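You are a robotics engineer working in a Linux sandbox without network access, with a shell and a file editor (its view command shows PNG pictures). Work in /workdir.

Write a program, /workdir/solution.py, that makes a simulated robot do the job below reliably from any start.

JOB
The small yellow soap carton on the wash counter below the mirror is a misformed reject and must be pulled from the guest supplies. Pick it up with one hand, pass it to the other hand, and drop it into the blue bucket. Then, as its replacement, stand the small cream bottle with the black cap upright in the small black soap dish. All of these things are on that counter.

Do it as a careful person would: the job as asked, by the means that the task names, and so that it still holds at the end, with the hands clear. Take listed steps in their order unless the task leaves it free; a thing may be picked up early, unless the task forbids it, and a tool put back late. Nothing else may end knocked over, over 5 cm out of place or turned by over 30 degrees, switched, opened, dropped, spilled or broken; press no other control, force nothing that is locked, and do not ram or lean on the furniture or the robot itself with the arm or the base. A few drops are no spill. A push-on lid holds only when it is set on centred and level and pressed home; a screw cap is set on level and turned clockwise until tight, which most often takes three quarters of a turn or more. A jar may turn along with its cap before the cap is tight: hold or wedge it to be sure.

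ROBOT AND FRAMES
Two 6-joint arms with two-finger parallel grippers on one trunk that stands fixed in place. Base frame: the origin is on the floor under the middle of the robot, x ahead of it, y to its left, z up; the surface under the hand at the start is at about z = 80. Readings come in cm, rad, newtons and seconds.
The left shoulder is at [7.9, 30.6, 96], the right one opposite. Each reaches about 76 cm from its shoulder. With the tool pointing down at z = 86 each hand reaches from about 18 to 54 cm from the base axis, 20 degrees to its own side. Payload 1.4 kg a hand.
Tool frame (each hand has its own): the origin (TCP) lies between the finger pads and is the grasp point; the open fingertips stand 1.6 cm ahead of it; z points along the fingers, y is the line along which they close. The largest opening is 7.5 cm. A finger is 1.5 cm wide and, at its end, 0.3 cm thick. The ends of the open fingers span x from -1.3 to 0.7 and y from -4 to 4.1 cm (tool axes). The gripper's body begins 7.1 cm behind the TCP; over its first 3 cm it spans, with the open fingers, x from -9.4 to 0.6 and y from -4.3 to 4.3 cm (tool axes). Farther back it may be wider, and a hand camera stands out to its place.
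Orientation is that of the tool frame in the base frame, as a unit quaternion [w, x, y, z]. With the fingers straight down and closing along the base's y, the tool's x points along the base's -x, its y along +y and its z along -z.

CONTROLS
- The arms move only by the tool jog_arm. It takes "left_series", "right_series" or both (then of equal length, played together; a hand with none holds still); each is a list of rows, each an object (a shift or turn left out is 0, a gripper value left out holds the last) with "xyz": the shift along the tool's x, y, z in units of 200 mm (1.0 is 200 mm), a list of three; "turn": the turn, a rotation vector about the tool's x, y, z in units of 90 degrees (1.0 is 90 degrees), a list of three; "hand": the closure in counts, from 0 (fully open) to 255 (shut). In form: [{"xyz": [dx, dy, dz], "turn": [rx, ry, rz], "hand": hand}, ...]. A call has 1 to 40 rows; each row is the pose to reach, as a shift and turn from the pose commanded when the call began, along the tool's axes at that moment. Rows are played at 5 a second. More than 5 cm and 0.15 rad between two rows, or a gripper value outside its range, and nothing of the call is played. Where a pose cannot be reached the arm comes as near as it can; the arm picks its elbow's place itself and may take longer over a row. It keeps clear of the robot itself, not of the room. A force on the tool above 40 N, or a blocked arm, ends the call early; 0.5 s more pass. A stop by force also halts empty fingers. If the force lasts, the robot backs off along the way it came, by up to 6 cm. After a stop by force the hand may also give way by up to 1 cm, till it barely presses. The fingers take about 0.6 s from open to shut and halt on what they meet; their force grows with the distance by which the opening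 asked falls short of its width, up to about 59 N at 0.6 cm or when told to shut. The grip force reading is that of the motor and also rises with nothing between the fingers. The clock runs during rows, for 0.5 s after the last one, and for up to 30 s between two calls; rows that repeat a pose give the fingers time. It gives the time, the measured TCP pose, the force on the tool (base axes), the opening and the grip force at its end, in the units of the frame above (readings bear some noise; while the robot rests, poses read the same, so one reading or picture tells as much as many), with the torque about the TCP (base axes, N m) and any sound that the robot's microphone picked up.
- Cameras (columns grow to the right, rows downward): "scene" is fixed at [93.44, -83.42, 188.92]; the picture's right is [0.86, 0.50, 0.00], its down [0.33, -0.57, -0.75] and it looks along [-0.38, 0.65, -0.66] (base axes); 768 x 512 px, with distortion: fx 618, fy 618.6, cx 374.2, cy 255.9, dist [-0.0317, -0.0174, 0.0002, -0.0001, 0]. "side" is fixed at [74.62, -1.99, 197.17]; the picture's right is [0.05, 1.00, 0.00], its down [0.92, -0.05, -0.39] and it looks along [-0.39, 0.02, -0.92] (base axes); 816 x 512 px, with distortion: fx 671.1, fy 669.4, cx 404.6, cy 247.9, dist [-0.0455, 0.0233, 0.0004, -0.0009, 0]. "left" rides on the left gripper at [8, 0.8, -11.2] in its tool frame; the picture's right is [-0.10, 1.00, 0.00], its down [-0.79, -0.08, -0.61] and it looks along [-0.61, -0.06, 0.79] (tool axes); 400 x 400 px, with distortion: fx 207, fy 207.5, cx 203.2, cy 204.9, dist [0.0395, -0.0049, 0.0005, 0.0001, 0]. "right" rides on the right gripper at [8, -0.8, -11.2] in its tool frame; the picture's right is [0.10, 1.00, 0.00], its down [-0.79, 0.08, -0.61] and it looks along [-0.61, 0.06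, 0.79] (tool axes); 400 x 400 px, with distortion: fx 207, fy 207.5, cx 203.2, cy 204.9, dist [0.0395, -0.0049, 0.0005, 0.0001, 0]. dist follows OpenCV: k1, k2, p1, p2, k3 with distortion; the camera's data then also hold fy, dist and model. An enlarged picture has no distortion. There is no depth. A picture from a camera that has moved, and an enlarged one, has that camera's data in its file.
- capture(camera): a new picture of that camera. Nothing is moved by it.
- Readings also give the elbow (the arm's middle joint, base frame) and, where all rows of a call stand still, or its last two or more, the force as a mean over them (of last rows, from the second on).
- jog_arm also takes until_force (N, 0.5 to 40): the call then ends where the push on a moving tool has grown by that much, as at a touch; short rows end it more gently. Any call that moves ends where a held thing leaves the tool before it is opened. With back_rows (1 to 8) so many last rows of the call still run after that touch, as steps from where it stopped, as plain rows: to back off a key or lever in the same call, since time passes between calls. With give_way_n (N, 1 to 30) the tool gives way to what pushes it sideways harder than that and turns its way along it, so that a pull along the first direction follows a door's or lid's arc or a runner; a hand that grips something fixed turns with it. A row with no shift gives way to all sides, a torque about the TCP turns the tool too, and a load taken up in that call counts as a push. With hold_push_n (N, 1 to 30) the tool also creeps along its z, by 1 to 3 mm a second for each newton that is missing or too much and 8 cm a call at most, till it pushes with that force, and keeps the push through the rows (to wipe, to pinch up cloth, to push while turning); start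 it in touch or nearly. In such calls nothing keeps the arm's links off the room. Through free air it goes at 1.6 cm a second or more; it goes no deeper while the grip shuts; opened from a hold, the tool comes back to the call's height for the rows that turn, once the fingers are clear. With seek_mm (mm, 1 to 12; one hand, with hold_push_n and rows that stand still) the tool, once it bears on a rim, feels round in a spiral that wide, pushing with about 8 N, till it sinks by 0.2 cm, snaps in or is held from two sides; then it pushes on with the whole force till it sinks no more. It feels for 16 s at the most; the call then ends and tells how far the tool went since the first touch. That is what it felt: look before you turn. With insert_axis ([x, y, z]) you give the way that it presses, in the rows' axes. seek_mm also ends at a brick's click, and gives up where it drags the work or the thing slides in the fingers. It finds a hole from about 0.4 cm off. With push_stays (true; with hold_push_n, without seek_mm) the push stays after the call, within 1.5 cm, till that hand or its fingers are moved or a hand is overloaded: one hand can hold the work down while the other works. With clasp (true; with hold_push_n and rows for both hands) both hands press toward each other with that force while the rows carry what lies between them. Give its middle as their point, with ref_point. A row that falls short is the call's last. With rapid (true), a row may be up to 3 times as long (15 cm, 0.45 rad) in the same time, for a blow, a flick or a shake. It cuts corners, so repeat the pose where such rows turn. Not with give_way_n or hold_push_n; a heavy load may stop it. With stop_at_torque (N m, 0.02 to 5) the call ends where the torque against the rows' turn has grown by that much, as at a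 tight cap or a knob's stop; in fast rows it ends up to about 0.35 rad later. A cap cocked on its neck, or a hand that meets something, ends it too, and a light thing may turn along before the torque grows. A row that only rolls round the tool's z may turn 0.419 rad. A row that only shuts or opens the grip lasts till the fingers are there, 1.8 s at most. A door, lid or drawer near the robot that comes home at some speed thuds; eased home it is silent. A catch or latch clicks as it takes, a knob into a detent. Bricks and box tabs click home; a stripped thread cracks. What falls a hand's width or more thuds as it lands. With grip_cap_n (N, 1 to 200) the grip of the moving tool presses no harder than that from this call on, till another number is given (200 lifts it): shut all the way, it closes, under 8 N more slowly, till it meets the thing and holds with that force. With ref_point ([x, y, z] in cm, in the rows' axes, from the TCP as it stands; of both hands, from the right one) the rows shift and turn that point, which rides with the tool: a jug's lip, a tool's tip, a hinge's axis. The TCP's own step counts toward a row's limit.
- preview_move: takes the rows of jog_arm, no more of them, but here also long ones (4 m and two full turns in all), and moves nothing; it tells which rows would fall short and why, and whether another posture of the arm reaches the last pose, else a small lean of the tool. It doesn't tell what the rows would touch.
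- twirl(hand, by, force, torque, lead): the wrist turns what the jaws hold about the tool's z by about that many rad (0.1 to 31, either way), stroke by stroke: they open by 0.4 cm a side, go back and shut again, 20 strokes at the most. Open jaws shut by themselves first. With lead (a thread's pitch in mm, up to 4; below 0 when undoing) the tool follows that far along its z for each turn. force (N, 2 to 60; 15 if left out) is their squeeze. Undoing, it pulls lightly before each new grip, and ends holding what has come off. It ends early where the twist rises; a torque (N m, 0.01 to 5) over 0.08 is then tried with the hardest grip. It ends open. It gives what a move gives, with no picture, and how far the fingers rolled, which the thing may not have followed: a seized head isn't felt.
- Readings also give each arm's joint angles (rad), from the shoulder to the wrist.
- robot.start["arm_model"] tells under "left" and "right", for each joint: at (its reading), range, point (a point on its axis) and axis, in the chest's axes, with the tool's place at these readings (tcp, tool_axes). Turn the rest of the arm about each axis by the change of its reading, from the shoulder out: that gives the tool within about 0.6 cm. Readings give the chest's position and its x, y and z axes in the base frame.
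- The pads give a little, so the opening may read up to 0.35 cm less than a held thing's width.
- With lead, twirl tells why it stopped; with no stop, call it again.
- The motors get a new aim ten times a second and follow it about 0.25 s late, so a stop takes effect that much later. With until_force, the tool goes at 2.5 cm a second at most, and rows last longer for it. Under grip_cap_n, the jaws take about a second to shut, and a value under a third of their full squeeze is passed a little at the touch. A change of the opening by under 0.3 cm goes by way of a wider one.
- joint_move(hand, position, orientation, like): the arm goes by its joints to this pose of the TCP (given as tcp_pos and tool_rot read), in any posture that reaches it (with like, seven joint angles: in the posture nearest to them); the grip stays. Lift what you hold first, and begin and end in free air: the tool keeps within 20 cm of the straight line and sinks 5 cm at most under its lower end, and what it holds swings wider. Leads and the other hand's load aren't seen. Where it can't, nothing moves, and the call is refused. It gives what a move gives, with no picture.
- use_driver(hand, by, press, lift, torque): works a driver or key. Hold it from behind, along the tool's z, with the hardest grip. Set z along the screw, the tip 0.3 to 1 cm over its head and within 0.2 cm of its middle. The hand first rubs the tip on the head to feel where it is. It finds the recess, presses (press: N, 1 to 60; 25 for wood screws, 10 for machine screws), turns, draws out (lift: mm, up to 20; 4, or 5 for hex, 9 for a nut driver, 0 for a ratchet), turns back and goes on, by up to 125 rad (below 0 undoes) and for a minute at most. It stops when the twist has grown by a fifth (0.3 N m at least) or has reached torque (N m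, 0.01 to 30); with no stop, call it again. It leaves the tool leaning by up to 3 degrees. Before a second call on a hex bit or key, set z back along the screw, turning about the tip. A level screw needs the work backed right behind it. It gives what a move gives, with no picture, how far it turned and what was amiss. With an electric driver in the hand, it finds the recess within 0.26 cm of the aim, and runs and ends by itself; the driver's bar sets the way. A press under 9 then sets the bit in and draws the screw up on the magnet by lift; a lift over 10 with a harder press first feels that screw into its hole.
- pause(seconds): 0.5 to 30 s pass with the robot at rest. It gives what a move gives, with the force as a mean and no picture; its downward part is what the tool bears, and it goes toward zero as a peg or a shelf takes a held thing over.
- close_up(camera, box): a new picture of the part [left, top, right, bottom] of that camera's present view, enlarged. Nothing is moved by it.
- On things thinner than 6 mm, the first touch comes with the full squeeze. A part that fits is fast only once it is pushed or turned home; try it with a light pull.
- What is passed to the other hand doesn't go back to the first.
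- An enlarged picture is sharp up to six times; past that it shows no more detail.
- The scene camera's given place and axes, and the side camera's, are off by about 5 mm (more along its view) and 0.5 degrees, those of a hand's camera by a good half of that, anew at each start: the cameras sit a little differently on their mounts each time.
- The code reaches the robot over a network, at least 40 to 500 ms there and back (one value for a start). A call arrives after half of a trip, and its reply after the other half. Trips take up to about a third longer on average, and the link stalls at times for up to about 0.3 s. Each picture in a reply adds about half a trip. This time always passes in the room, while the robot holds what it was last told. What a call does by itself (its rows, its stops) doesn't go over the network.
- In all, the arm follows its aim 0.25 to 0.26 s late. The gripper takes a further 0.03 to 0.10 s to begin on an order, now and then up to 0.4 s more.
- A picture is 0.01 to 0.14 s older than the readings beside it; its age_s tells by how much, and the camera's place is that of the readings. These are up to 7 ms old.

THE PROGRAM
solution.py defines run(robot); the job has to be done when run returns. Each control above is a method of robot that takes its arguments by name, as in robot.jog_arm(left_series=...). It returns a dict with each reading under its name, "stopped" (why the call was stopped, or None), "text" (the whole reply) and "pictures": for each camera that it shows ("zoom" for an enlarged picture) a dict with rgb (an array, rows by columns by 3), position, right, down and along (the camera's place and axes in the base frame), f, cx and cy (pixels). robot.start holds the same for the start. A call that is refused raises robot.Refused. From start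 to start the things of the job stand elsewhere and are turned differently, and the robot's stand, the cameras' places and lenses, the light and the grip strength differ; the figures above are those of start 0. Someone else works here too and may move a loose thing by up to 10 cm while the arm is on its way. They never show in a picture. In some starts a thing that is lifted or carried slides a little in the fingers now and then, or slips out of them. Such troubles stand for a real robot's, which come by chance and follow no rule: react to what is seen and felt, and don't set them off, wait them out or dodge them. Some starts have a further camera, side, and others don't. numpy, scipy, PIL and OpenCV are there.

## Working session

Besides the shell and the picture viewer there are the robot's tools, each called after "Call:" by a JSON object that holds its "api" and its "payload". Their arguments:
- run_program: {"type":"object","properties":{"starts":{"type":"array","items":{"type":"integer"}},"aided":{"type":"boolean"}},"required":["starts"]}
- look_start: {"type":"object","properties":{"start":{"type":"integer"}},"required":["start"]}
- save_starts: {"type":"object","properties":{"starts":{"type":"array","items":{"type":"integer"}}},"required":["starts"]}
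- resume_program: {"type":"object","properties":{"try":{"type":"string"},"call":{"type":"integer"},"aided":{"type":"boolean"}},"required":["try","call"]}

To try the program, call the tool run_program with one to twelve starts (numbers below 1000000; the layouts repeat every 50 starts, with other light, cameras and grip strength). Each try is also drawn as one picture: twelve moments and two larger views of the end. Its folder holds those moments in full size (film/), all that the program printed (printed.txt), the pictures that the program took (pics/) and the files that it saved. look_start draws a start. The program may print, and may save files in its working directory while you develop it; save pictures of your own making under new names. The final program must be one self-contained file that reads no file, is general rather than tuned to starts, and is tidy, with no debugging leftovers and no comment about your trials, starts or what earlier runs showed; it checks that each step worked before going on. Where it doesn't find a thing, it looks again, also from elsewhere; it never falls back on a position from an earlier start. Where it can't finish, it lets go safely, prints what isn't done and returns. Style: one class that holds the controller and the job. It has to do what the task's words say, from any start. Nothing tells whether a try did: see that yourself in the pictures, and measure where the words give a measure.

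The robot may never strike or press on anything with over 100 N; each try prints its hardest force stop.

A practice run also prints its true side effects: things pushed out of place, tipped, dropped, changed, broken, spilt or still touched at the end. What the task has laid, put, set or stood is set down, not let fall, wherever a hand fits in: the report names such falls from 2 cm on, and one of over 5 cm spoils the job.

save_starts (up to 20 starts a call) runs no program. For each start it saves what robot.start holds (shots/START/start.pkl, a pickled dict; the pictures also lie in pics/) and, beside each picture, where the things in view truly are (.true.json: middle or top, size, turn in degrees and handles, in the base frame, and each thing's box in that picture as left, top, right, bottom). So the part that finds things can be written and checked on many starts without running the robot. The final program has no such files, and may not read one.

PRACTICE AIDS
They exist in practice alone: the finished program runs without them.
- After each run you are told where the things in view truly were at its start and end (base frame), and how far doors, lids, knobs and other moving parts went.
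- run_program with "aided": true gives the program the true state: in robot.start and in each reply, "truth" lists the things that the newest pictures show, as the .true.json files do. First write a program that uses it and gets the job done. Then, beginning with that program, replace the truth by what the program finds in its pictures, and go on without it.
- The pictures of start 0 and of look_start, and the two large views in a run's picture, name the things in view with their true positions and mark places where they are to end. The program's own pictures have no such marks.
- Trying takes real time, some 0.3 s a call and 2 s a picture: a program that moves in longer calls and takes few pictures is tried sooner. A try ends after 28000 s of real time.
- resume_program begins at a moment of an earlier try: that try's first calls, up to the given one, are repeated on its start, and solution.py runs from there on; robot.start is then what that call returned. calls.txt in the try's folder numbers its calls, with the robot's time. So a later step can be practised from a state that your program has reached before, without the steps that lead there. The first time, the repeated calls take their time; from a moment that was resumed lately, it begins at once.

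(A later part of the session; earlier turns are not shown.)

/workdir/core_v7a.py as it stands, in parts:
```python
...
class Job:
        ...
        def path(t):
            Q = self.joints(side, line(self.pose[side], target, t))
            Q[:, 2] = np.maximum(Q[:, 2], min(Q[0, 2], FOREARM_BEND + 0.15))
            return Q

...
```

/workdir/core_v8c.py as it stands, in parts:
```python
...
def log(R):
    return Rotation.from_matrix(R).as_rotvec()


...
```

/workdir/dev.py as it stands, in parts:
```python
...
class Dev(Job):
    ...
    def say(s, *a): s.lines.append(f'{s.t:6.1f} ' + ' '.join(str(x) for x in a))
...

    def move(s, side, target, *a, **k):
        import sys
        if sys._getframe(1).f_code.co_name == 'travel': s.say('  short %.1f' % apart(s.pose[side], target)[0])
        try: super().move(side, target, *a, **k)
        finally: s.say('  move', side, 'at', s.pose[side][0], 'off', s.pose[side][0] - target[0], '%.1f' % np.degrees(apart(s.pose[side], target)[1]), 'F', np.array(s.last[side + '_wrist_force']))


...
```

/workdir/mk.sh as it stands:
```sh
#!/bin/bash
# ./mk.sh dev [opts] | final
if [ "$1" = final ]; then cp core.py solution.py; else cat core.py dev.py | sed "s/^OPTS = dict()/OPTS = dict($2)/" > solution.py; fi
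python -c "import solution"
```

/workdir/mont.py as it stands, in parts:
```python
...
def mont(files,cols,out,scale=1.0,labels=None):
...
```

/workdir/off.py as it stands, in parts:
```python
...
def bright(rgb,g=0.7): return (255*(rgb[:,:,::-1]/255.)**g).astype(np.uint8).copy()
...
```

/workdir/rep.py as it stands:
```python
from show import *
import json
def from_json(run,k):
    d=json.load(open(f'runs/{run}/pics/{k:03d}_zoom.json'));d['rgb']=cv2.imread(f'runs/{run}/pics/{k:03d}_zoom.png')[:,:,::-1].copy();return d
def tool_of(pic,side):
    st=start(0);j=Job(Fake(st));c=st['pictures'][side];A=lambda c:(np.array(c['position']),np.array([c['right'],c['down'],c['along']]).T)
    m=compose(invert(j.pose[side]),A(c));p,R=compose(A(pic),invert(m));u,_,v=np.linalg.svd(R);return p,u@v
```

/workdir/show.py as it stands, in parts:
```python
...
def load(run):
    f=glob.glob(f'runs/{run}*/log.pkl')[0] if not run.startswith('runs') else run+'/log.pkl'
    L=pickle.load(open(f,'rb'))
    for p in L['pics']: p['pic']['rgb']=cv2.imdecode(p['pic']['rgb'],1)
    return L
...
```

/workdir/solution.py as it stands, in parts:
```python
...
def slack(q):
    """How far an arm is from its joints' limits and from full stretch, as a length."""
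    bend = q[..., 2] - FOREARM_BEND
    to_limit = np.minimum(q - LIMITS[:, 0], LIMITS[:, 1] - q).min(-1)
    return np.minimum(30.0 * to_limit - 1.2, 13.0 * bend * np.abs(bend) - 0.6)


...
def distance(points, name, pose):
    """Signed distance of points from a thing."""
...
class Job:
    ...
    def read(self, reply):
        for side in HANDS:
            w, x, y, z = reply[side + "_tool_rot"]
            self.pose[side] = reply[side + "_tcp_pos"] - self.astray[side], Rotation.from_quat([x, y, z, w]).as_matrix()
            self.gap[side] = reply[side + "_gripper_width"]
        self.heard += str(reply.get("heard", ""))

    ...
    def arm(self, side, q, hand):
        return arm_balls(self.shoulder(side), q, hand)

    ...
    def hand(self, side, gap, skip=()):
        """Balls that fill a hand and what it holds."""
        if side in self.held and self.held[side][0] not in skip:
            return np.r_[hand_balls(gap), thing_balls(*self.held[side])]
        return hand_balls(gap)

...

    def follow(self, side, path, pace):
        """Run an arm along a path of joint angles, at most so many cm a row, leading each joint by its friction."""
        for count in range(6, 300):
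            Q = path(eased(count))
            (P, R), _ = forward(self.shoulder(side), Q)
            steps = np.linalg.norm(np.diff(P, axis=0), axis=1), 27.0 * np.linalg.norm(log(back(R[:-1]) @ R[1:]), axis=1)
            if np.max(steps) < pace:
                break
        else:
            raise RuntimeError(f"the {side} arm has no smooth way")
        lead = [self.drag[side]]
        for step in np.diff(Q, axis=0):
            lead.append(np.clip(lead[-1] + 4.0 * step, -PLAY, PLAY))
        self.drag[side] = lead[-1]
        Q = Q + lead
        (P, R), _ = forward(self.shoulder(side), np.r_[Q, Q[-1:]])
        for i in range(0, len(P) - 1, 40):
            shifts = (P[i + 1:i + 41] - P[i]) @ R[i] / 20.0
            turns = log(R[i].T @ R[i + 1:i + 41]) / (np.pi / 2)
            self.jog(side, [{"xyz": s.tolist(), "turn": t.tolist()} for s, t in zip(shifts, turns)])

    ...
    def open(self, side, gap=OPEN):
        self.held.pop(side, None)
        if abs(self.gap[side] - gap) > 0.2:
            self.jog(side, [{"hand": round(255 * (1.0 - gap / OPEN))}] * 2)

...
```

Call:
{"api": "run_program", "payload": {"starts": [170,175,178,180,285,288,203,164,162,166]}}

```text
start 170: the program ran to its end; ended at 399 s after 153 calls; force stops 0; side effects: gel tipped; picture: runs/039_start170/film.png
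truly, at the start (base frame, cm): soap box middle [67.9, -5.3, 80.8], turned 153.0 degrees; bucket middle [57.0, 16.2, 93.2], turned 175.0 degrees; shower gel bottle middle [71.8, -12.7, 84.5], turned -155.0 degrees; soap dish top [52.2, -32.9, 80.5], turned 31.0 degrees; soap dish middle [52.2, -32.9, 80.8], turned 31.0 degrees; towel ring middle [41.0, -45.0, 67.0], turned to 0.0 degrees (shut 0.0, open 100.0); bucket handle middle [58.1, 29.4, 103.8], turned to 93.0 degrees (shut 93.0, open -93.0); bottle cap middle [71.8, -12.7, 88.6], turned -155.0 degrees
truly, at the end (base frame, cm): soap box middle [53.3, 17.2, 82.5], turned -14.0 degrees; bucket middle [57.0, 16.2, 93.2], turned 175.0 degrees; shower gel bottle middle [73.2, -18.2, 81.6], turned -166.0 degrees; soap dish top [52.2, -32.9, 80.5], turned 31.0 degrees; soap dish middle [52.2, -32.9, 80.8], turned 31.0 degrees; bucket handle middle [58.1, 29.4, 103.8], turned to 93.0 degrees (shut 93.0, open -93.0); towel ring middle [41.0, -45.0, 67.0], turned to 0.0 degrees (shut 0.0, open 100.0)
truly, parts that move: towel ring turns from 0 (shut) to 100 (open) degrees: 0 at the start, 0 to 0 on the way, 0 at the end; bucket handle turns from 93 (shut) to -93 (open) degrees: 93 at the start, 93 to 93 on the way, 93 at the end; basin stopper slides from 0 (shut) to 13 (open) mm: 13 at the start, 13 to 13 on the way, 13 at the end
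Setback: the carton slid in the fingers
Setback: the right hand does not see the bottle where it was
Setback: the right hand cannot get at the bottle
Setback: the right hand cannot get at the bottle
Setback: the right hand cannot get at the bottle
Setback: the right hand cannot get at the bottle
Setback: the right hand cannot get at the bottle
Setback: the right hand cannot get at the bottle
Setback: the right hand cannot get at the bottle
Setback: the right hand cannot get at the bottle
Setback: the right hand cannot get at the bottle
Setback: the right hand cannot get at the bottle
Not done: stand the bottle in the soap dish

start 175: the program ran to its end; ended at 262 s after 124 calls; force stops 0; side effects: none; picture: runs/039_start175/film.png
truly, at the start (base frame, cm): soap box middle [59.5, -3.8, 80.8], turned -88.0 degrees; bucket middle [52.6, 21.3, 93.2], turned 174.0 degrees; shower gel bottle middle [48.5, -2.4, 84.5], turned 32.0 degrees; soap dish top [50.2, -20.0, 80.5], turned -159.0 degrees; soap dish middle [50.2, -20.0, 80.8], turned -159.0 degrees; bucket handle middle [54.0, 34.5, 103.8], turned to 93.0 degrees (shut 93.0, open -93.0); towel ring middle [36.0, -40.0, 67.0], turned to 0.0 degrees (shut 0.0, open 100.0); bottle cap middle [48.5, -2.4, 88.6], turned 32.0 degrees; squeegee middle [75.3, 56.8, 81.2], turned 90.0 degrees; top drawer middle [63.2, 50.2, 58.0], slid to 0.0 (shut 0.0, open 38.0); cleaning cloth middle [83.6, -34.5, 81.8], its own corners [[82.1, -26.4, 80.7], [83.5, -38.7, 81.4], [83.6, -33.8, 83.1], [83.0, -29.6, 80.9]], 35% lying open
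truly, at the end (base frame, cm): soap box middle [58.2, 16.6, 81.2], turned -130.0 degrees; bucket middle [52.6, 21.3, 93.2], turned 174.0 degrees; shower gel bottle middle [50.3, -20.0, 85.0], turned 32.0 degrees; soap dish top [50.2, -20.0, 80.5], turned -159.0 degrees; bottle cap middle [50.3, -20.0, 89.1], turned 32.0 degrees; bucket handle middle [54.0, 34.5, 103.8], turned to 93.0 degrees (shut 93.0, open -93.0); soap dish middle [50.2, -20.0, 80.8], turned -159.0 degrees; towel ring middle [36.0, -40.0, 67.0], turned to 0.0 degrees (shut 0.0, open 100.0)
truly, parts that move: bucket handle turns from 93 (shut) to -93 (open) degrees: 93 at the start, 93 to 93 on the way, 93 at the end; towel ring turns from 0 (shut) to 100 (open) degrees: 0 at the start, 0 to 0 on the way, 0 at the end; top drawer slides from 0 (shut) to 380 (open) mm: 0 at the start, 0 to 0 on the way, 0 at the end; basin stopper slides from 0 (shut) to 13 (open) mm: 13 at the start, 13 to 13 on the way, 13 at the end

start 178: the program ran to its end; ended at 252 s after 123 calls; force stops 0; side effects: none; picture: runs/039_start178/film.png
truly, at the start (base frame, cm): soap box middle [69.0, -13.3, 80.8], turned -158.0 degrees; bucket middle [56.5, 13.2, 93.2], turned -177.0 degrees; shower gel bottle middle [67.8, -6.0, 84.5], turned 91.0 degrees; soap dish top [55.6, -30.6, 80.5], turned -153.0 degrees; soap dish middle [55.6, -30.6, 80.8], turned -153.0 degrees; towel ring middle [41.0, -50.0, 67.0], turned to 0.0 degrees (shut 0.0, open 100.0); bucket handle middle [55.9, 26.5, 103.8], turned to 93.0 degrees (shut 93.0, open -93.0); bottle cap middle [67.8, -6.0, 88.6], turned 91.0 degrees
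truly, at the end (base frame, cm): soap box middle [57.7, 13.3, 82.5], turned 162.0 degrees; bucket middle [56.5, 13.2, 93.2], turned -177.0 degrees; shower gel bottle middle [55.9, -30.9, 85.0], turned 87.0 degrees; soap dish top [55.6, -30.6, 80.5], turned -153.0 degrees; bottle cap middle [55.9, -30.9, 89.1], turned 87.0 degrees; soap dish middle [55.6, -30.6, 80.8], turned -153.0 degrees; bucket handle middle [55.9, 26.5, 103.8], turned to 93.0 degrees (shut 93.0, open -93.0)
truly, parts that move: towel ring turns from 0 (shut) to 100 (open) degrees: 0 at the start, 0 to 0 on the way, 0 at the end; bucket handle turns from 93 (shut) to -93 (open) degrees: 93 at the start, 93 to 93 on the way, 93 at the end; basin stopper slides from 0 (shut) to 13 (open) mm: 13 at the start, 13 to 13 on the way, 13 at the end
Setback: the bottle slid in the fingers

start 180: the program ran to its end; ended at 221 s after 111 calls; force stops 0; side effects: none; picture: runs/039_start180/film.png
truly, at the start (base frame, cm): soap box middle [68.6, -12.6, 80.8], turned -151.0 degrees; bucket middle [63.2, 20.8, 93.2], turned 180.0 degrees; shower gel bottle middle [61.7, 0.6, 84.5], turned 48.0 degrees; soap dish top [63.1, -24.1, 80.5], turned -107.0 degrees; soap dish middle [63.1, -24.1, 80.8], turned -107.0 degrees; towel ring middle [41.0, -45.0, 67.0], turned to 0.0 degrees (shut 0.0, open 100.0); bucket handle middle [63.3, 34.1, 103.8], turned to 93.0 degrees (shut 93.0, open -93.0); bottle cap middle [61.7, 0.6, 88.6], turned 48.0 degrees
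truly, at the end (base frame, cm): soap box middle [56.3, 22.7, 83.4], turned -169.0 degrees; bucket middle [63.2, 20.8, 93.2], turned 180.0 degrees; shower gel bottle middle [63.6, -24.0, 85.0], turned 50.0 degrees; soap dish top [63.1, -24.1, 80.5], turned -107.0 degrees; bottle cap middle [63.6, -24.0, 89.1], turned 50.0 degrees; bucket handle middle [63.3, 34.1, 103.8], turned to 93.0 degrees (shut 93.0, open -93.0); soap dish middle [63.1, -24.1, 80.8], turned -107.0 degrees; towel ring middle [41.0, -45.0, 67.0], turned to 0.0 degrees (shut 0.0, open 100.0)
truly, parts that move: towel ring turns from 0 (shut) to 100 (open) degrees: 0 at the start, 0 to 0 on the way, 0 at the end; bucket handle turns from 93 (shut) to -93 (open) degrees: 93 at the start, 93 to 93 on the way, 93 at the end; basin stopper slides from 0 (shut) to 13 (open) mm: 13 at the start, 13 to 13 on the way, 13 at the end

start 285: the program ran to its end; ended at 191 s after 91 calls; force stops 0; side effects: none; picture: runs/039_start285/film.png
truly, at the start (base frame, cm): soap box middle [50.6, -7.4, 80.8], turned 172.0 degrees; bucket middle [57.9, 23.6, 93.2], turned 0.0 degrees; shower gel bottle middle [59.4, -1.9, 84.5], turned 15.0 degrees; soap dish top [62.0, -12.3, 80.5], turned 174.0 degrees; towel ring middle [31.0, -45.0, 67.0], turned to 0.0 degrees (shut 0.0, open 100.0); soap dish middle [62.0, -12.3, 80.8], turned 174.0 degrees; squeegee middle [70.3, 51.8, 81.2], turned 90.0 degrees; bottle cap middle [59.4, -1.9, 88.6], turned 15.0 degrees; top drawer middle [58.2, 45.2, 58.0], slid to 0.0 (shut 0.0, open 38.0); bucket handle middle [58.0, 10.3, 103.8], turned to 93.0 degrees (shut 93.0, open -93.0); cleaning cloth middle [78.6, -39.5, 81.8], its own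 corners [[77.1, -31.4, 80.7], [78.5, -43.7, 81.4], [78.6, -38.8, 83.1], [78.0, -34.6, 80.9]], 35% lying open; round tray middle [79.2, -39.5, 81.5], turned -90.0 degrees; sponge middle [79.0, 44.0, 81.6]
truly, at the end (base frame, cm): soap box middle [57.5, 22.7, 82.5], turned 171.0 degrees; bucket middle [57.9, 23.6, 93.2], turned 0.0 degrees; shower gel bottle middle [62.0, -12.0, 85.0], turned 14.0 degrees; soap dish top [62.0, -12.3, 80.5], turned 174.0 degrees; bottle cap middle [62.0, -12.0, 89.1], turned 14.0 degrees; towel ring middle [31.0, -45.0, 67.0], turned to 0.0 degrees (shut 0.0, open 100.0); soap dish middle [62.0, -12.3, 80.8], turned 174.0 degrees
truly, parts that move: towel ring turns from 0 (shut) to 100 (open) degrees: 0 at the start, 0 to 0 on the way, 0 at the end; top drawer slides from 0 (shut) to 380 (open) mm: 0 at the start, 0 to 0 on the way, 0 at the end; bucket handle turns from 93 (shut) to -93 (open) degrees: 93 at the start, 93 to 93 on the way, 93 at the end; right cupboard door turns from 0 (shut) to 100 (open) degrees: 0 at the start, 0 to 0 on the way, 0 at the end; basin stopper slides from 0 (shut) to 13 (open) mm: 13 at the start, 13 to 13 on the way, 13 at the end

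start 288: the program ran to its end; ended at 239 s after 115 calls; force stops 0; side effects: none; picture: runs/039_start288/film.png
truly, at the start (base frame, cm): soap box middle [50.0, -13.3, 80.8], turned -168.0 degrees; bucket middle [64.8, 24.1, 93.2], turned 179.0 degrees; shower gel bottle middle [56.7, -10.5, 84.5], turned 1.0 degrees; soap dish top [66.1, -11.4, 80.5], turned -3.0 degrees; bottle cap middle [56.7, -10.5, 88.6], turned 1.0 degrees; towel ring middle [41.0, -45.0, 67.0], turned to 0.0 degrees (shut 0.0, open 100.0); soap dish middle [66.1, -11.4, 80.8], turned -3.0 degrees; bucket handle middle [64.9, 37.4, 103.8], turned to 93.0 degrees (shut 93.0, open -93.0)
truly, at the end (base frame, cm): soap box middle [71.0, 24.0, 81.2], turned 162.0 degrees; bucket middle [64.8, 24.1, 93.2], turned 179.0 degrees; shower gel bottle middle [65.6, -11.3, 85.0], turned 14.0 degrees; soap dish top [66.1, -11.4, 80.5], turned -3.0 degrees; bucket handle middle [64.9, 37.4, 103.8], turned to 93.0 degrees (shut 93.0, open -93.0); towel ring middle [41.0, -45.0, 67.0], turned to 0.0 degrees (shut 0.0, open 100.0); bottle cap middle [65.6, -11.3, 89.1], turned 14.0 degrees
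truly, parts that move: towel ring turns from 0 (shut) to 100 (open) degrees: 0 at the start, 0 to 0 on the way, 0 at the end; bucket handle turns from 93 (shut) to -93 (open) degrees: 93 at the start, 93 to 93 on the way, 93 at the end; right cupboard door turns from 0 (shut) to 100 (open) degrees: 0 at the start, 0 to 0 on the way, 0 at the end; basin stopper slides from 0 (shut) to 13 (open) mm: 13 at the start, 13 to 13 on the way, 13 at the end
Setback: the bottle slid in the fingers

start 203: the program ran to its end; ended at 211 s after 91 calls; force stops 0; side effects: none; picture: runs/039_start203/film.png
truly, at the start (base frame, cm): soap box middle [54.3, -8.9, 80.8], turned 91.0 degrees; bucket middle [60.6, 20.2, 93.2], turned 84.0 degrees; shower gel bottle middle [64.1, -0.6, 84.5], turned -107.0 degrees; soap dish top [57.2, -34.2, 80.5], turned -59.0 degrees; soap dish middle [57.2, -34.2, 80.8], turned -59.0 degrees; towel ring middle [36.0, -45.0, 67.0], turned to 0.0 degrees (shut 0.0, open 100.0); bottle cap middle [64.1, -0.6, 88.6], turned -107.0 degrees
truly, at the end (base frame, cm): soap box middle [54.4, 19.2, 81.2], turned 164.0 degrees; bucket middle [60.6, 20.2, 93.2], turned 84.0 degrees; shower gel bottle middle [57.3, -34.8, 85.0], turned -107.0 degrees; soap dish top [57.2, -34.2, 80.5], turned -59.0 degrees; bottle cap middle [57.3, -34.8, 89.1], turned -107.0 degrees; soap dish middle [57.2, -34.2, 80.8], turned -59.0 degrees; towel ring middle [36.0, -45.0, 67.0], turned to 0.0 degrees (shut 0.0, open 100.0)
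truly, parts that move: towel ring turns from 0 (shut) to 100 (open) degrees: 0 at the start, 0 to 0 on the way, 0 at the end; bucket handle turns from 93 (shut) to -93 (open) degrees: 93 at the start, 93 to 93 on the way, 93 at the end; right cupboard door turns from 0 (shut) to 100 (open) degrees: 0 at the start, 0 to 0 on the way, 0 at the end; basin stopper slides from 0 (shut) to 13 (open) mm: 13 at the start, 13 to 13 on the way, 13 at the end

start 164: the program ran to its end; ended at 195 s after 98 calls; force stops 0; side effects: none; picture: runs/039_start164/film.png
truly, at the start (base frame, cm): soap box middle [44.9, -14.8, 80.8], turned -96.0 degrees; bucket middle [55.6, 16.5, 93.2], turned 86.0 degrees; shower gel bottle middle [58.8, -13.2, 84.5], turned -15.0 degrees; soap dish top [54.2, -29.1, 80.5], turned 87.0 degrees; soap dish middle [54.2, -29.1, 80.8], turned 87.0 degrees; bottle cap middle [58.8, -13.2, 88.6], turned -15.0 degrees; towel ring middle [36.0, -45.0, 67.0], turned to 0.0 degrees (shut 0.0, open 100.0); bucket handle middle [68.9, 15.6, 103.8], turned to 93.0 degrees (shut 93.0, open -93.0)
truly, at the end (base frame, cm): soap box middle [51.7, 22.3, 81.2], turned -136.0 degrees; bucket middle [55.6, 16.5, 93.2], turned 86.0 degrees; shower gel bottle middle [54.4, -28.7, 85.0], turned -7.0 degrees; soap dish top [54.2, -29.1, 80.5], turned 87.0 degrees; bottle cap middle [54.4, -28.7, 89.1], turned -7.0 degrees; soap dish middle [54.2, -29.1, 80.8], turned 87.0 degrees; towel ring middle [36.0, -45.0, 67.0], turned to 0.0 degrees (shut 0.0, open 100.0)
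truly, parts that move: towel ring turns from 0 (shut) to 100 (open) degrees: 0 at the start, 0 to 0 on the way, 0 at the end; bucket handle turns from 93 (shut) to -93 (open) degrees: 93 at the start, 93 to 93 on the way, 93 at the end; right cupboard door turns from 0 (shut) to 100 (open) degrees: 0 at the start, 0 to 0 on the way, 0 at the end

start 162: the program ran to its end; ended at 234 s after 101 calls; force stops 0; side effects: none; picture: runs/039_start162/film.png
truly, at the start (base frame, cm): soap box middle [38.7, -24.7, 80.8], turned 132.0 degrees; bucket middle [48.4, 11.6, 93.2], turned -98.0 degrees; shower gel bottle middle [56.2, -11.9, 84.5], turned -72.0 degrees; soap dish top [45.4, -38.4, 80.5], turned 70.0 degrees; soap dish middle [45.4, -38.4, 80.8], turned 70.0 degrees; bucket handle middle [35.3, 13.4, 103.8], turned to 93.0 degrees (shut 93.0, open -93.0); bottle cap middle [56.2, -11.9, 88.6], turned -72.0 degrees; towel ring middle [31.0, -50.0, 67.0], turned to 0.0 degrees (shut 0.0, open 100.0); squeegee middle [70.3, 46.8, 81.2], turned 90.0 degrees; cleaning cloth middle [78.6, -44.5, 81.8], its own corners [[77.1, -36.4, 80.7], [78.5, -48.7, 81.4], [78.6, -43.8, 83.1], [78.0, -39.6, 80.9]], 35% lying open; top drawer middle [58.2, 40.2, 58.0], slid to 0.0 (shut 0.0, open 38.0); round tray middle [79.2, -44.5, 81.5], turned -90.0 degrees
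truly, at the end (base frame, cm): soap box middle [51.8, 16.0, 81.2], turned -159.0 degrees; bucket middle [48.4, 11.6, 93.2], turned -98.0 degrees; shower gel bottle middle [45.6, -38.4, 85.0], turned -73.0 degrees; soap dish top [45.4, -38.4, 80.5], turned 70.0 degrees; bottle cap middle [45.6, -38.4, 89.1], turned -73.0 degrees; soap dish middle [45.4, -38.4, 80.8], turned 70.0 degrees; bucket handle middle [35.3, 13.4, 103.8], turned to 93.0 degrees (shut 93.0, open -93.0); towel ring middle [31.0, -50.0, 67.0], turned to 0.0 degrees (shut 0.0, open 100.0)
truly, parts that move: bucket handle turns from 93 (shut) to -93 (open) degrees: 93 at the start, 93 to 93 on the way, 93 at the end; towel ring turns from 0 (shut) to 100 (open) degrees: 0 at the start, 0 to 0 on the way, 0 at the end; top drawer slides from 0 (shut) to 380 (open) mm: 0 at the start, 0 to 0 on the way, 0 at the end; right cupboard door turns from 0 (shut) to 100 (open) degrees: 0 at the start, 0 to 0 on the way, 0 at the end; basin stopper slides from 0 (shut) to 13 (open) mm: 13 at the start, 13 to 13 on the way, 13 at the end
Setback: the right hand does not see the carton where it was

start 166: the program ran to its end; ended at 211 s after 95 calls; force stops 0; side effects: none; picture: runs/039_start166/film.png
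truly, at the start (base frame, cm): soap box middle [49.9, 1.5, 80.8], turned 0.0 degrees; bucket middle [51.4, 26.2, 93.2], turned -102.0 degrees; shower gel bottle middle [62.2, -4.5, 84.5], turned 144.0 degrees; soap dish top [45.1, -20.9, 80.5], turned 168.0 degrees; soap dish middle [45.1, -20.9, 80.8], turned 168.0 degrees; bucket handle middle [38.4, 28.8, 103.8], turned to 93.0 degrees (shut 93.0, open -93.0); towel ring middle [31.0, -40.0, 67.0], turned to 0.0 degrees (shut 0.0, open 100.0); bottle cap middle [62.2, -4.5, 88.6], turned 144.0 degrees; cleaning cloth middle [78.6, -34.5, 81.8], its own corners [[77.1, -26.4, 80.7], [78.5, -38.7, 81.4], [78.6, -33.8, 83.1], [78.0, -29.6, 80.9]], 35% lying open; round tray middle [79.2, -34.5, 81.5], turned -90.0 degrees
truly, at the end (base frame, cm): soap box middle [50.8, 20.9, 81.2], turned -66.0 degrees; bucket middle [51.4, 26.2, 93.2], turned -102.0 degrees; shower gel bottle middle [45.6, -20.4, 85.0], turned 144.0 degrees; soap dish top [45.1, -20.9, 80.5], turned 168.0 degrees; bucket handle middle [38.4, 28.8, 103.8], turned to 93.0 degrees (shut 93.0, open -93.0); bottle cap middle [45.6, -20.4, 89.1], turned 144.0 degrees; soap dish middle [45.1, -20.9, 80.8], turned 168.0 degrees; towel ring middle [31.0, -40.0, 67.0], turned to 0.0 degrees (shut 0.0, open 100.0)
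truly, parts that move: bucket handle turns from 93 (shut) to -93 (open) degrees: 93 at the start, 93 to 93 on the way, 93 at the end; towel ring turns from 0 (shut) to 100 (open) degrees: 0 at the start, 0 to 0 on the way, 0 at the end; basin stopper slides from 0 (shut) to 13 (open) mm: 13 at the start, 13 to 13 on the way, 13 at the end
```

```bash
cd /workdir && export OMP_NUM_THREADS=1; cat > t_hand.py <<'E'
"""all hand-camera pictures of a final-build run"""
from rep import *
import glob
run=sys.argv[1];a,b=int(sys.argv[2]),int(sys.argv[3]);size=int(sys.argv[4]) if len(sys.argv)>4 else 200
ims=[];lab=[]
for f in sorted(glob.glob(f'runs/{run}/pics/*_zoom.png')):
    k=int(f.split('/')[-1][:3]);d=from_json(run,k)
    if d['rgb'].shape[:2]==(400,400) and a<=k<=b:
        p=tool_of(d,'right')[0];ims.append(cv2.resize(bright(d['rgb']),(size,size)));lab.append(f'#{k} {p.round(0)}')
mont(ims,1600//size,'v/m1.png',1,lab)
E
python t_hand.py 039_start170 12 135
```

```text
(no output)
```

View /workdir/v/m1.png

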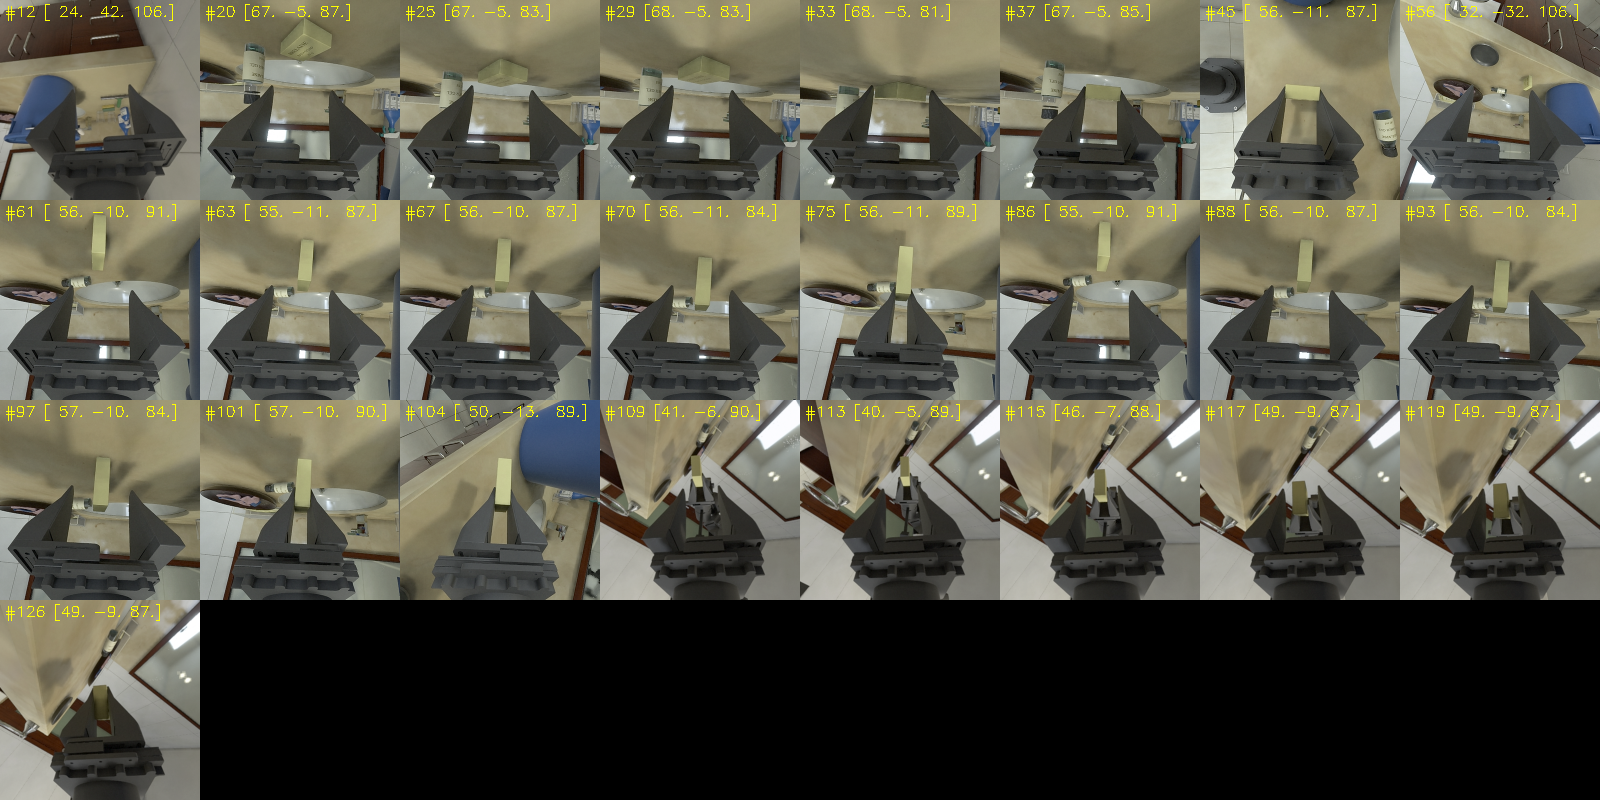

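```bash
cd /workdir && cp solution.py final_v8c.py && python - <<'E'
s=open('dev.py').read()
if 'def follow' not in s:
    s=s.replace('''    def move(s, side, target, *a, **k):''','''    def follow(s, side, path, pace):
        Q = path(np.linspace(0, 1, 80)); m, r = s.arm(side, Q, s.hand(side, s.gap[side]))
        if pace > 1:
            D = {n: distance(m, n, p) - r for n, p in s.things.items()}
            s.say('  path slack %.1f' % slack(Q).min(), *['%s %.1f@%d/ball%d' % (n, d.min(), *np.unravel_index(d.argmin(), d.shape)) for n, d in D.items() if d.min() < 3.5])
        super().follow(side, path, pace)

    def move(s, side, target, *a, **k):''')
    open('dev.py','w').write(s)
E
./mk.sh dev
```

```text
(no output)
```

Call:
{"api": "run_program", "payload": {"starts": [170], "aided": true}}

```text
start 170: the program ran to its end; ended at 413 s after 198 calls; force stops 0; side effects: none; picture: runs/040_start170/film.png
truly, at the start (base frame, cm): soap box middle [67.9, -5.3, 80.8], turned 153.0 degrees; bucket middle [57.0, 16.2, 93.2], turned 175.0 degrees; shower gel bottle middle [71.8, -12.7, 84.5], turned -155.0 degrees; soap dish top [52.2, -32.9, 80.5], turned 31.0 degrees; soap dish middle [52.2, -32.9, 80.8], turned 31.0 degrees; towel ring middle [41.0, -45.0, 67.0], turned to 0.0 degrees (shut 0.0, open 100.0); bucket handle middle [58.1, 29.4, 103.8], turned to 93.0 degrees (shut 93.0, open -93.0); bottle cap middle [71.8, -12.7, 88.6], turned -155.0 degrees
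truly, at the end (base frame, cm): soap box middle [54.4, 12.9, 83.4], turned -145.0 degrees; bucket middle [61.8, 13.1, 93.2], turned -178.0 degrees; shower gel bottle middle [52.5, -32.9, 85.0], turned -152.0 degrees; soap dish top [52.2, -32.9, 80.5], turned 31.0 degrees; bottle cap middle [52.5, -32.9, 89.1], turned -152.0 degrees; soap dish middle [52.2, -32.9, 80.8], turned 31.0 degrees; bucket handle middle [61.3, 26.4, 103.8], turned to 93.0 degrees (shut 93.0, open -93.0); towel ring middle [41.0, -45.0, 67.0], turned to 0.0 degrees (shut 0.0, open 100.0)
truly, parts that move: towel ring turns from 0 (shut) to 100 (open) degrees: 0 at the start, 0 to 0 on the way, 0 at the end; bucket handle turns from 93 (shut) to -93 (open) degrees: 93 at the start, 93 to 93 on the way, 93 at the end; basin stopper slides from 0 (shut) to 13 (open) mm: 13 at the start, 13 to 13 on the way, 13 at the end
Setback: the carton slipped out of the right hand
Setback: the carton slipped out of the right hand
Setback: the bottle slid in the fingers
Setback: the bottle slid in the fingers
END 413.3 passed True discarded True placed True pics 90 F 17
```

```bash
cd /workdir && export OMP_NUM_THREADS=1; grep -E "path slack|FORCE|!!|set_down|hand_over|pick |drop|stand_b" runs/040_start170/trace.txt | sed -E "s/ +/ /g" | grep -v -E "path slack [0-9.]+$" | cut -c1-120 | head -50; python - <<'E'
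from show import *
L=pickle.load(open('runs/040_start170/log.pkl','rb'));last=None
for i,p in enumerate(L['pics']):
    T=[t for t in p['truth'] or [] if t['name']=='bucket' and 'centre' in t]
    if T and (last is None or np.linalg.norm(np.array(T[0]['centre'])-last)>0.3):
        last=np.array(T[0]['centre']);print(i,p['t'],last,p['pose']['left'][0],p['pose']['right'][0])
E
```

```text
 5.0 path slack 4.5 bucket 3.5@0/ball64
 14.7 pick carton
 14.7 path slack 1.8 bucket 1.2@79/ball64 bottle 2.3@78/ball4
 28.2 FORCE [2.0, -0.8, -0.9] [-15.3, -6.3, -1.5]
 62.4 !! the carton slipped out of the right hand
 69.6 path slack 2.3 bucket 2.0@0/ball39
 79.7 pick carton
 79.7 path slack 4.2 bucket 1.7@79/ball64 bottle 2.5@78/ball4
 124.0 !! the carton slipped out of the right hand
 131.0 path slack 0.6 bucket 1.8@0/ball39
 141.9 pick carton
 141.9 path slack 4.4 bucket 2.8@79/ball45
 168.2 hand_over
 168.2 path slack 2.7 bucket 3.4@0/ball76
 221.8 drop
 265.9 pick bottle
 303.8 !! the bottle slid in the fingers
 303.8 pick bottle
 341.5 !! the bottle slid in the fingers
 341.5 pick bottle
 378.2 stand_bottle
 378.2 path slack 2.0 dish 3.5@79/ball64
 385.9 path slack 22.2 dish 2.0@79/ball64
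0 0 [57.  16.2 93.2] [30.49 29.77 88.47] [ 39.37 -30.24  88.45]
39 193.7 [61.8 13.1 93.2] [44.13 -8.3  90.98] [ 50.48 -15.88  90.39]
```

```bash
cd /workdir && export OMP_NUM_THREADS=1; awk '$1>=168 && $1<=224' runs/040_start170/trace.txt | grep -v -E "fit #|gap|astray" | sed -E "s/array\(//g; s/ +/ /g" | cut -c1-130 | head -32; python - <<'E'
from show import *
L=pickle.load(open('runs/040_start170/log.pkl','rb'))
for i,p in enumerate(L['pics']):
    if 33<=i<=48:
        T=[t for t in p['truth'] or [] if t['name']=='bucket' and 'centre' in t]
        print(i,p['cam'],p['t'],T[0]['centre'] if T else None)
E
```

```text
 168.2 move right at [63.96 -6.77 86.69] off [-0.27 -0.16 -1.26] 1.6 F [ 3.5 2. -1.7]
 168.2 inspect right
 168.2 grip [-0.26 0.03 2.13] [ -0. -125. -0.] true [-0.08 0.81 1.74] tilt 2
 168.2 hand_over
 168.2 align left 
 168.2 travel left ([ 23.95, 41.83, 107.17]), 'z', [ 0.43, 0. , -0.9 ]))
 168.2 travel right ([ 50.45, -15.95, 90.03]), 'z', [ 0.32, 0.76, -0.56]))
 168.2 path slack 2.7 bucket 3.4@0/ball76
 178.4 inspect right
 178.4 grip [-0.19 -0.1 2.11] [ -1. -125. 0.] true [-0.17 0.37 2.23] tilt 12
 178.4 open left 4.6
 180.6 travel left ([43.96, -8.37, 91.15]), 'z', [ 0.85, -0.49, -0.18]))
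 180.6 path slack 4.4
 193.7 align left 
 193.7 close_in left carton ([ 51.34, -14.25, 89.35]), 'z', [ 0.04, -0.25, 0.97])) ([1.4, 0. , 0. ]), 'z', [-0., -1., 0.])) 
 201.4 move left at [43.81 -8.27 90.76] off [-0.07 0.13 -0.6 ] 1.0 F [ 3.1 -1.1 -2. ]
 203.3 move left at [43.96 -8.5 91.89] off [ 0.08 -0.1 0.53] 1.0 F [-0.5 1.5 -1.9]
 205.2 move left at [43.88 -8.43 91.36] off [ 0. -0.03 -0. ] 0.4 F [ 1.6 -0.2 1.4]
 208.7 move left at [ 48.62 -11.32 90.36] off [0.01 0.03 0.09] 0.3 F [-5.6 4.4 3. ]
 211.1 move left at [ 49.1 -11.31 90.4 ] off [-0.07 -0. -0.01] 0.3 F [-2.3 2.8 0.9]
 213.9 move left at [ 52.53 -13.17 89.88] off [0.01 0.01 0.18] 0.5 F [-3.5 2.8 1.9]
 213.9 grasp left carton ([ 52.01, -14.44, 89.56]), 'z', [ 0.03, -0.22, 0.98])) 1.7
 217.6 open right
 218.9 open right 7.5
 221.8 move right at [ 48.55 -20.48 93.65] off [ 0.05 -0.02 -0.02] 0.4 F [ 1.4 1.7 -2.2]
 221.8 drop
 221.8 travel right ([ 31.95, -32.17, 107.17]), 'z', [ 0.41, 0.15, -0.9 ]))
 221.8 path slack 7.3
33 side 154.1 [57.0, 16.2, 93.2]
34 right 154.1 [57.0, 16.2, 93.2]
35 right 158.6 [57.0, 16.2, 93.2]
36 right 161.5 [57.0, 16.2, 93.2]
37 right 168.2 [57.0, 16.2, 93.2]
38 right 178.4 [57.0, 16.2, 93.2]
39 left 193.7 [61.8, 13.1, 93.2]
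40 left 205.2 [61.8, 13.1, 93.2]
41 left 208.7 [61.8, 13.1, 93.2]
42 left 211.1 [61.8, 13.1, 93.2]
43 left 213.9 [61.8, 13.1, 93.2]
44 left 229.5 [61.8, 13.1, 93.2]
45 scene 229.5 [61.8, 13.1, 93.2]
46 side 229.5 [61.8, 13.1, 93.2]
47 scene 246.3 [61.8, 13.1, 93.2]
48 side 246.3 [61.8, 13.1, 93.2]
```

```bash
cd /workdir && ./mk.sh final && cmp solution.py final_v8c.py && echo same && wc -l core.py && cat mk.sh && ls
```

```text
same
1377 core.py
#!/bin/bash
# ./mk.sh dev [opts] | final
if [ "$1" = final ]; then cp core.py solution.py; else cat core.py dev.py | sed "s/^OPTS = dict()/OPTS = dict($2)/" > solution.py; fi
python -c "import solution"
ben_b.py
cal_b.py
core.py
core_v1.py
core_v2.py
core_v3.py
core_v4.py
core_v5.py
core_v6.py
core_v6a.py
core_v7.py
core_v7a.py
core_v8a.py
core_v8b.py
core_v8c.py
dev.py
e1.py
e2.py
e3.py
e4.py
e5.py
ed.py
exp1.py
exp2.py
exp3.py
feas.py
feas2.py
final_v8c.py
geo.py
kin.py
lay.py
m1.py
map_l.py
mc_c.py
mk.sh
mock.py
mock2.py
mont.py
off.py
ov.py
pics
rep.py
runs
shots
show.py
solution.py
start0
summ.py
t_35.py
t_35b.py
t_88.py
t_88b.py
t_a.py
t_b.py
t_bb.py
t_bf.py
t_bias.py
t_clear.py
t_det.py
t_dr.py
t_drop.py
t_drop2.py
t_edge.py
t_err.py
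t_fix2.py
t_fix3.py
t_fixed.py
t_fp.py
t_fs.py
t_hand.py
t_ins.py
t_ins2.py
t_lean.py
t_lean2.py
t_lean3.py
t_lean4.py
t_loc.py
t_m2.py
t_marg.py
t_mk.py
t_mv.py
t_ob.py
t_plan.py
t_room.py
t_s20.py
t_sheet.py
t_sheet2.py
t_sight.py
t_sl.py
t_sl2.py
t_survey.py
t_sw.py
t_sw2.py
t_tilt.py
t_tilt2.py
t_trk.py
t_y.py
t_y2.py
t_y3.py
t_y4.py
t_y5.py
t_y6.py
t_y7.py
tr.sh
tv.py
tv2.py
tv3.py
v
vis.py
```

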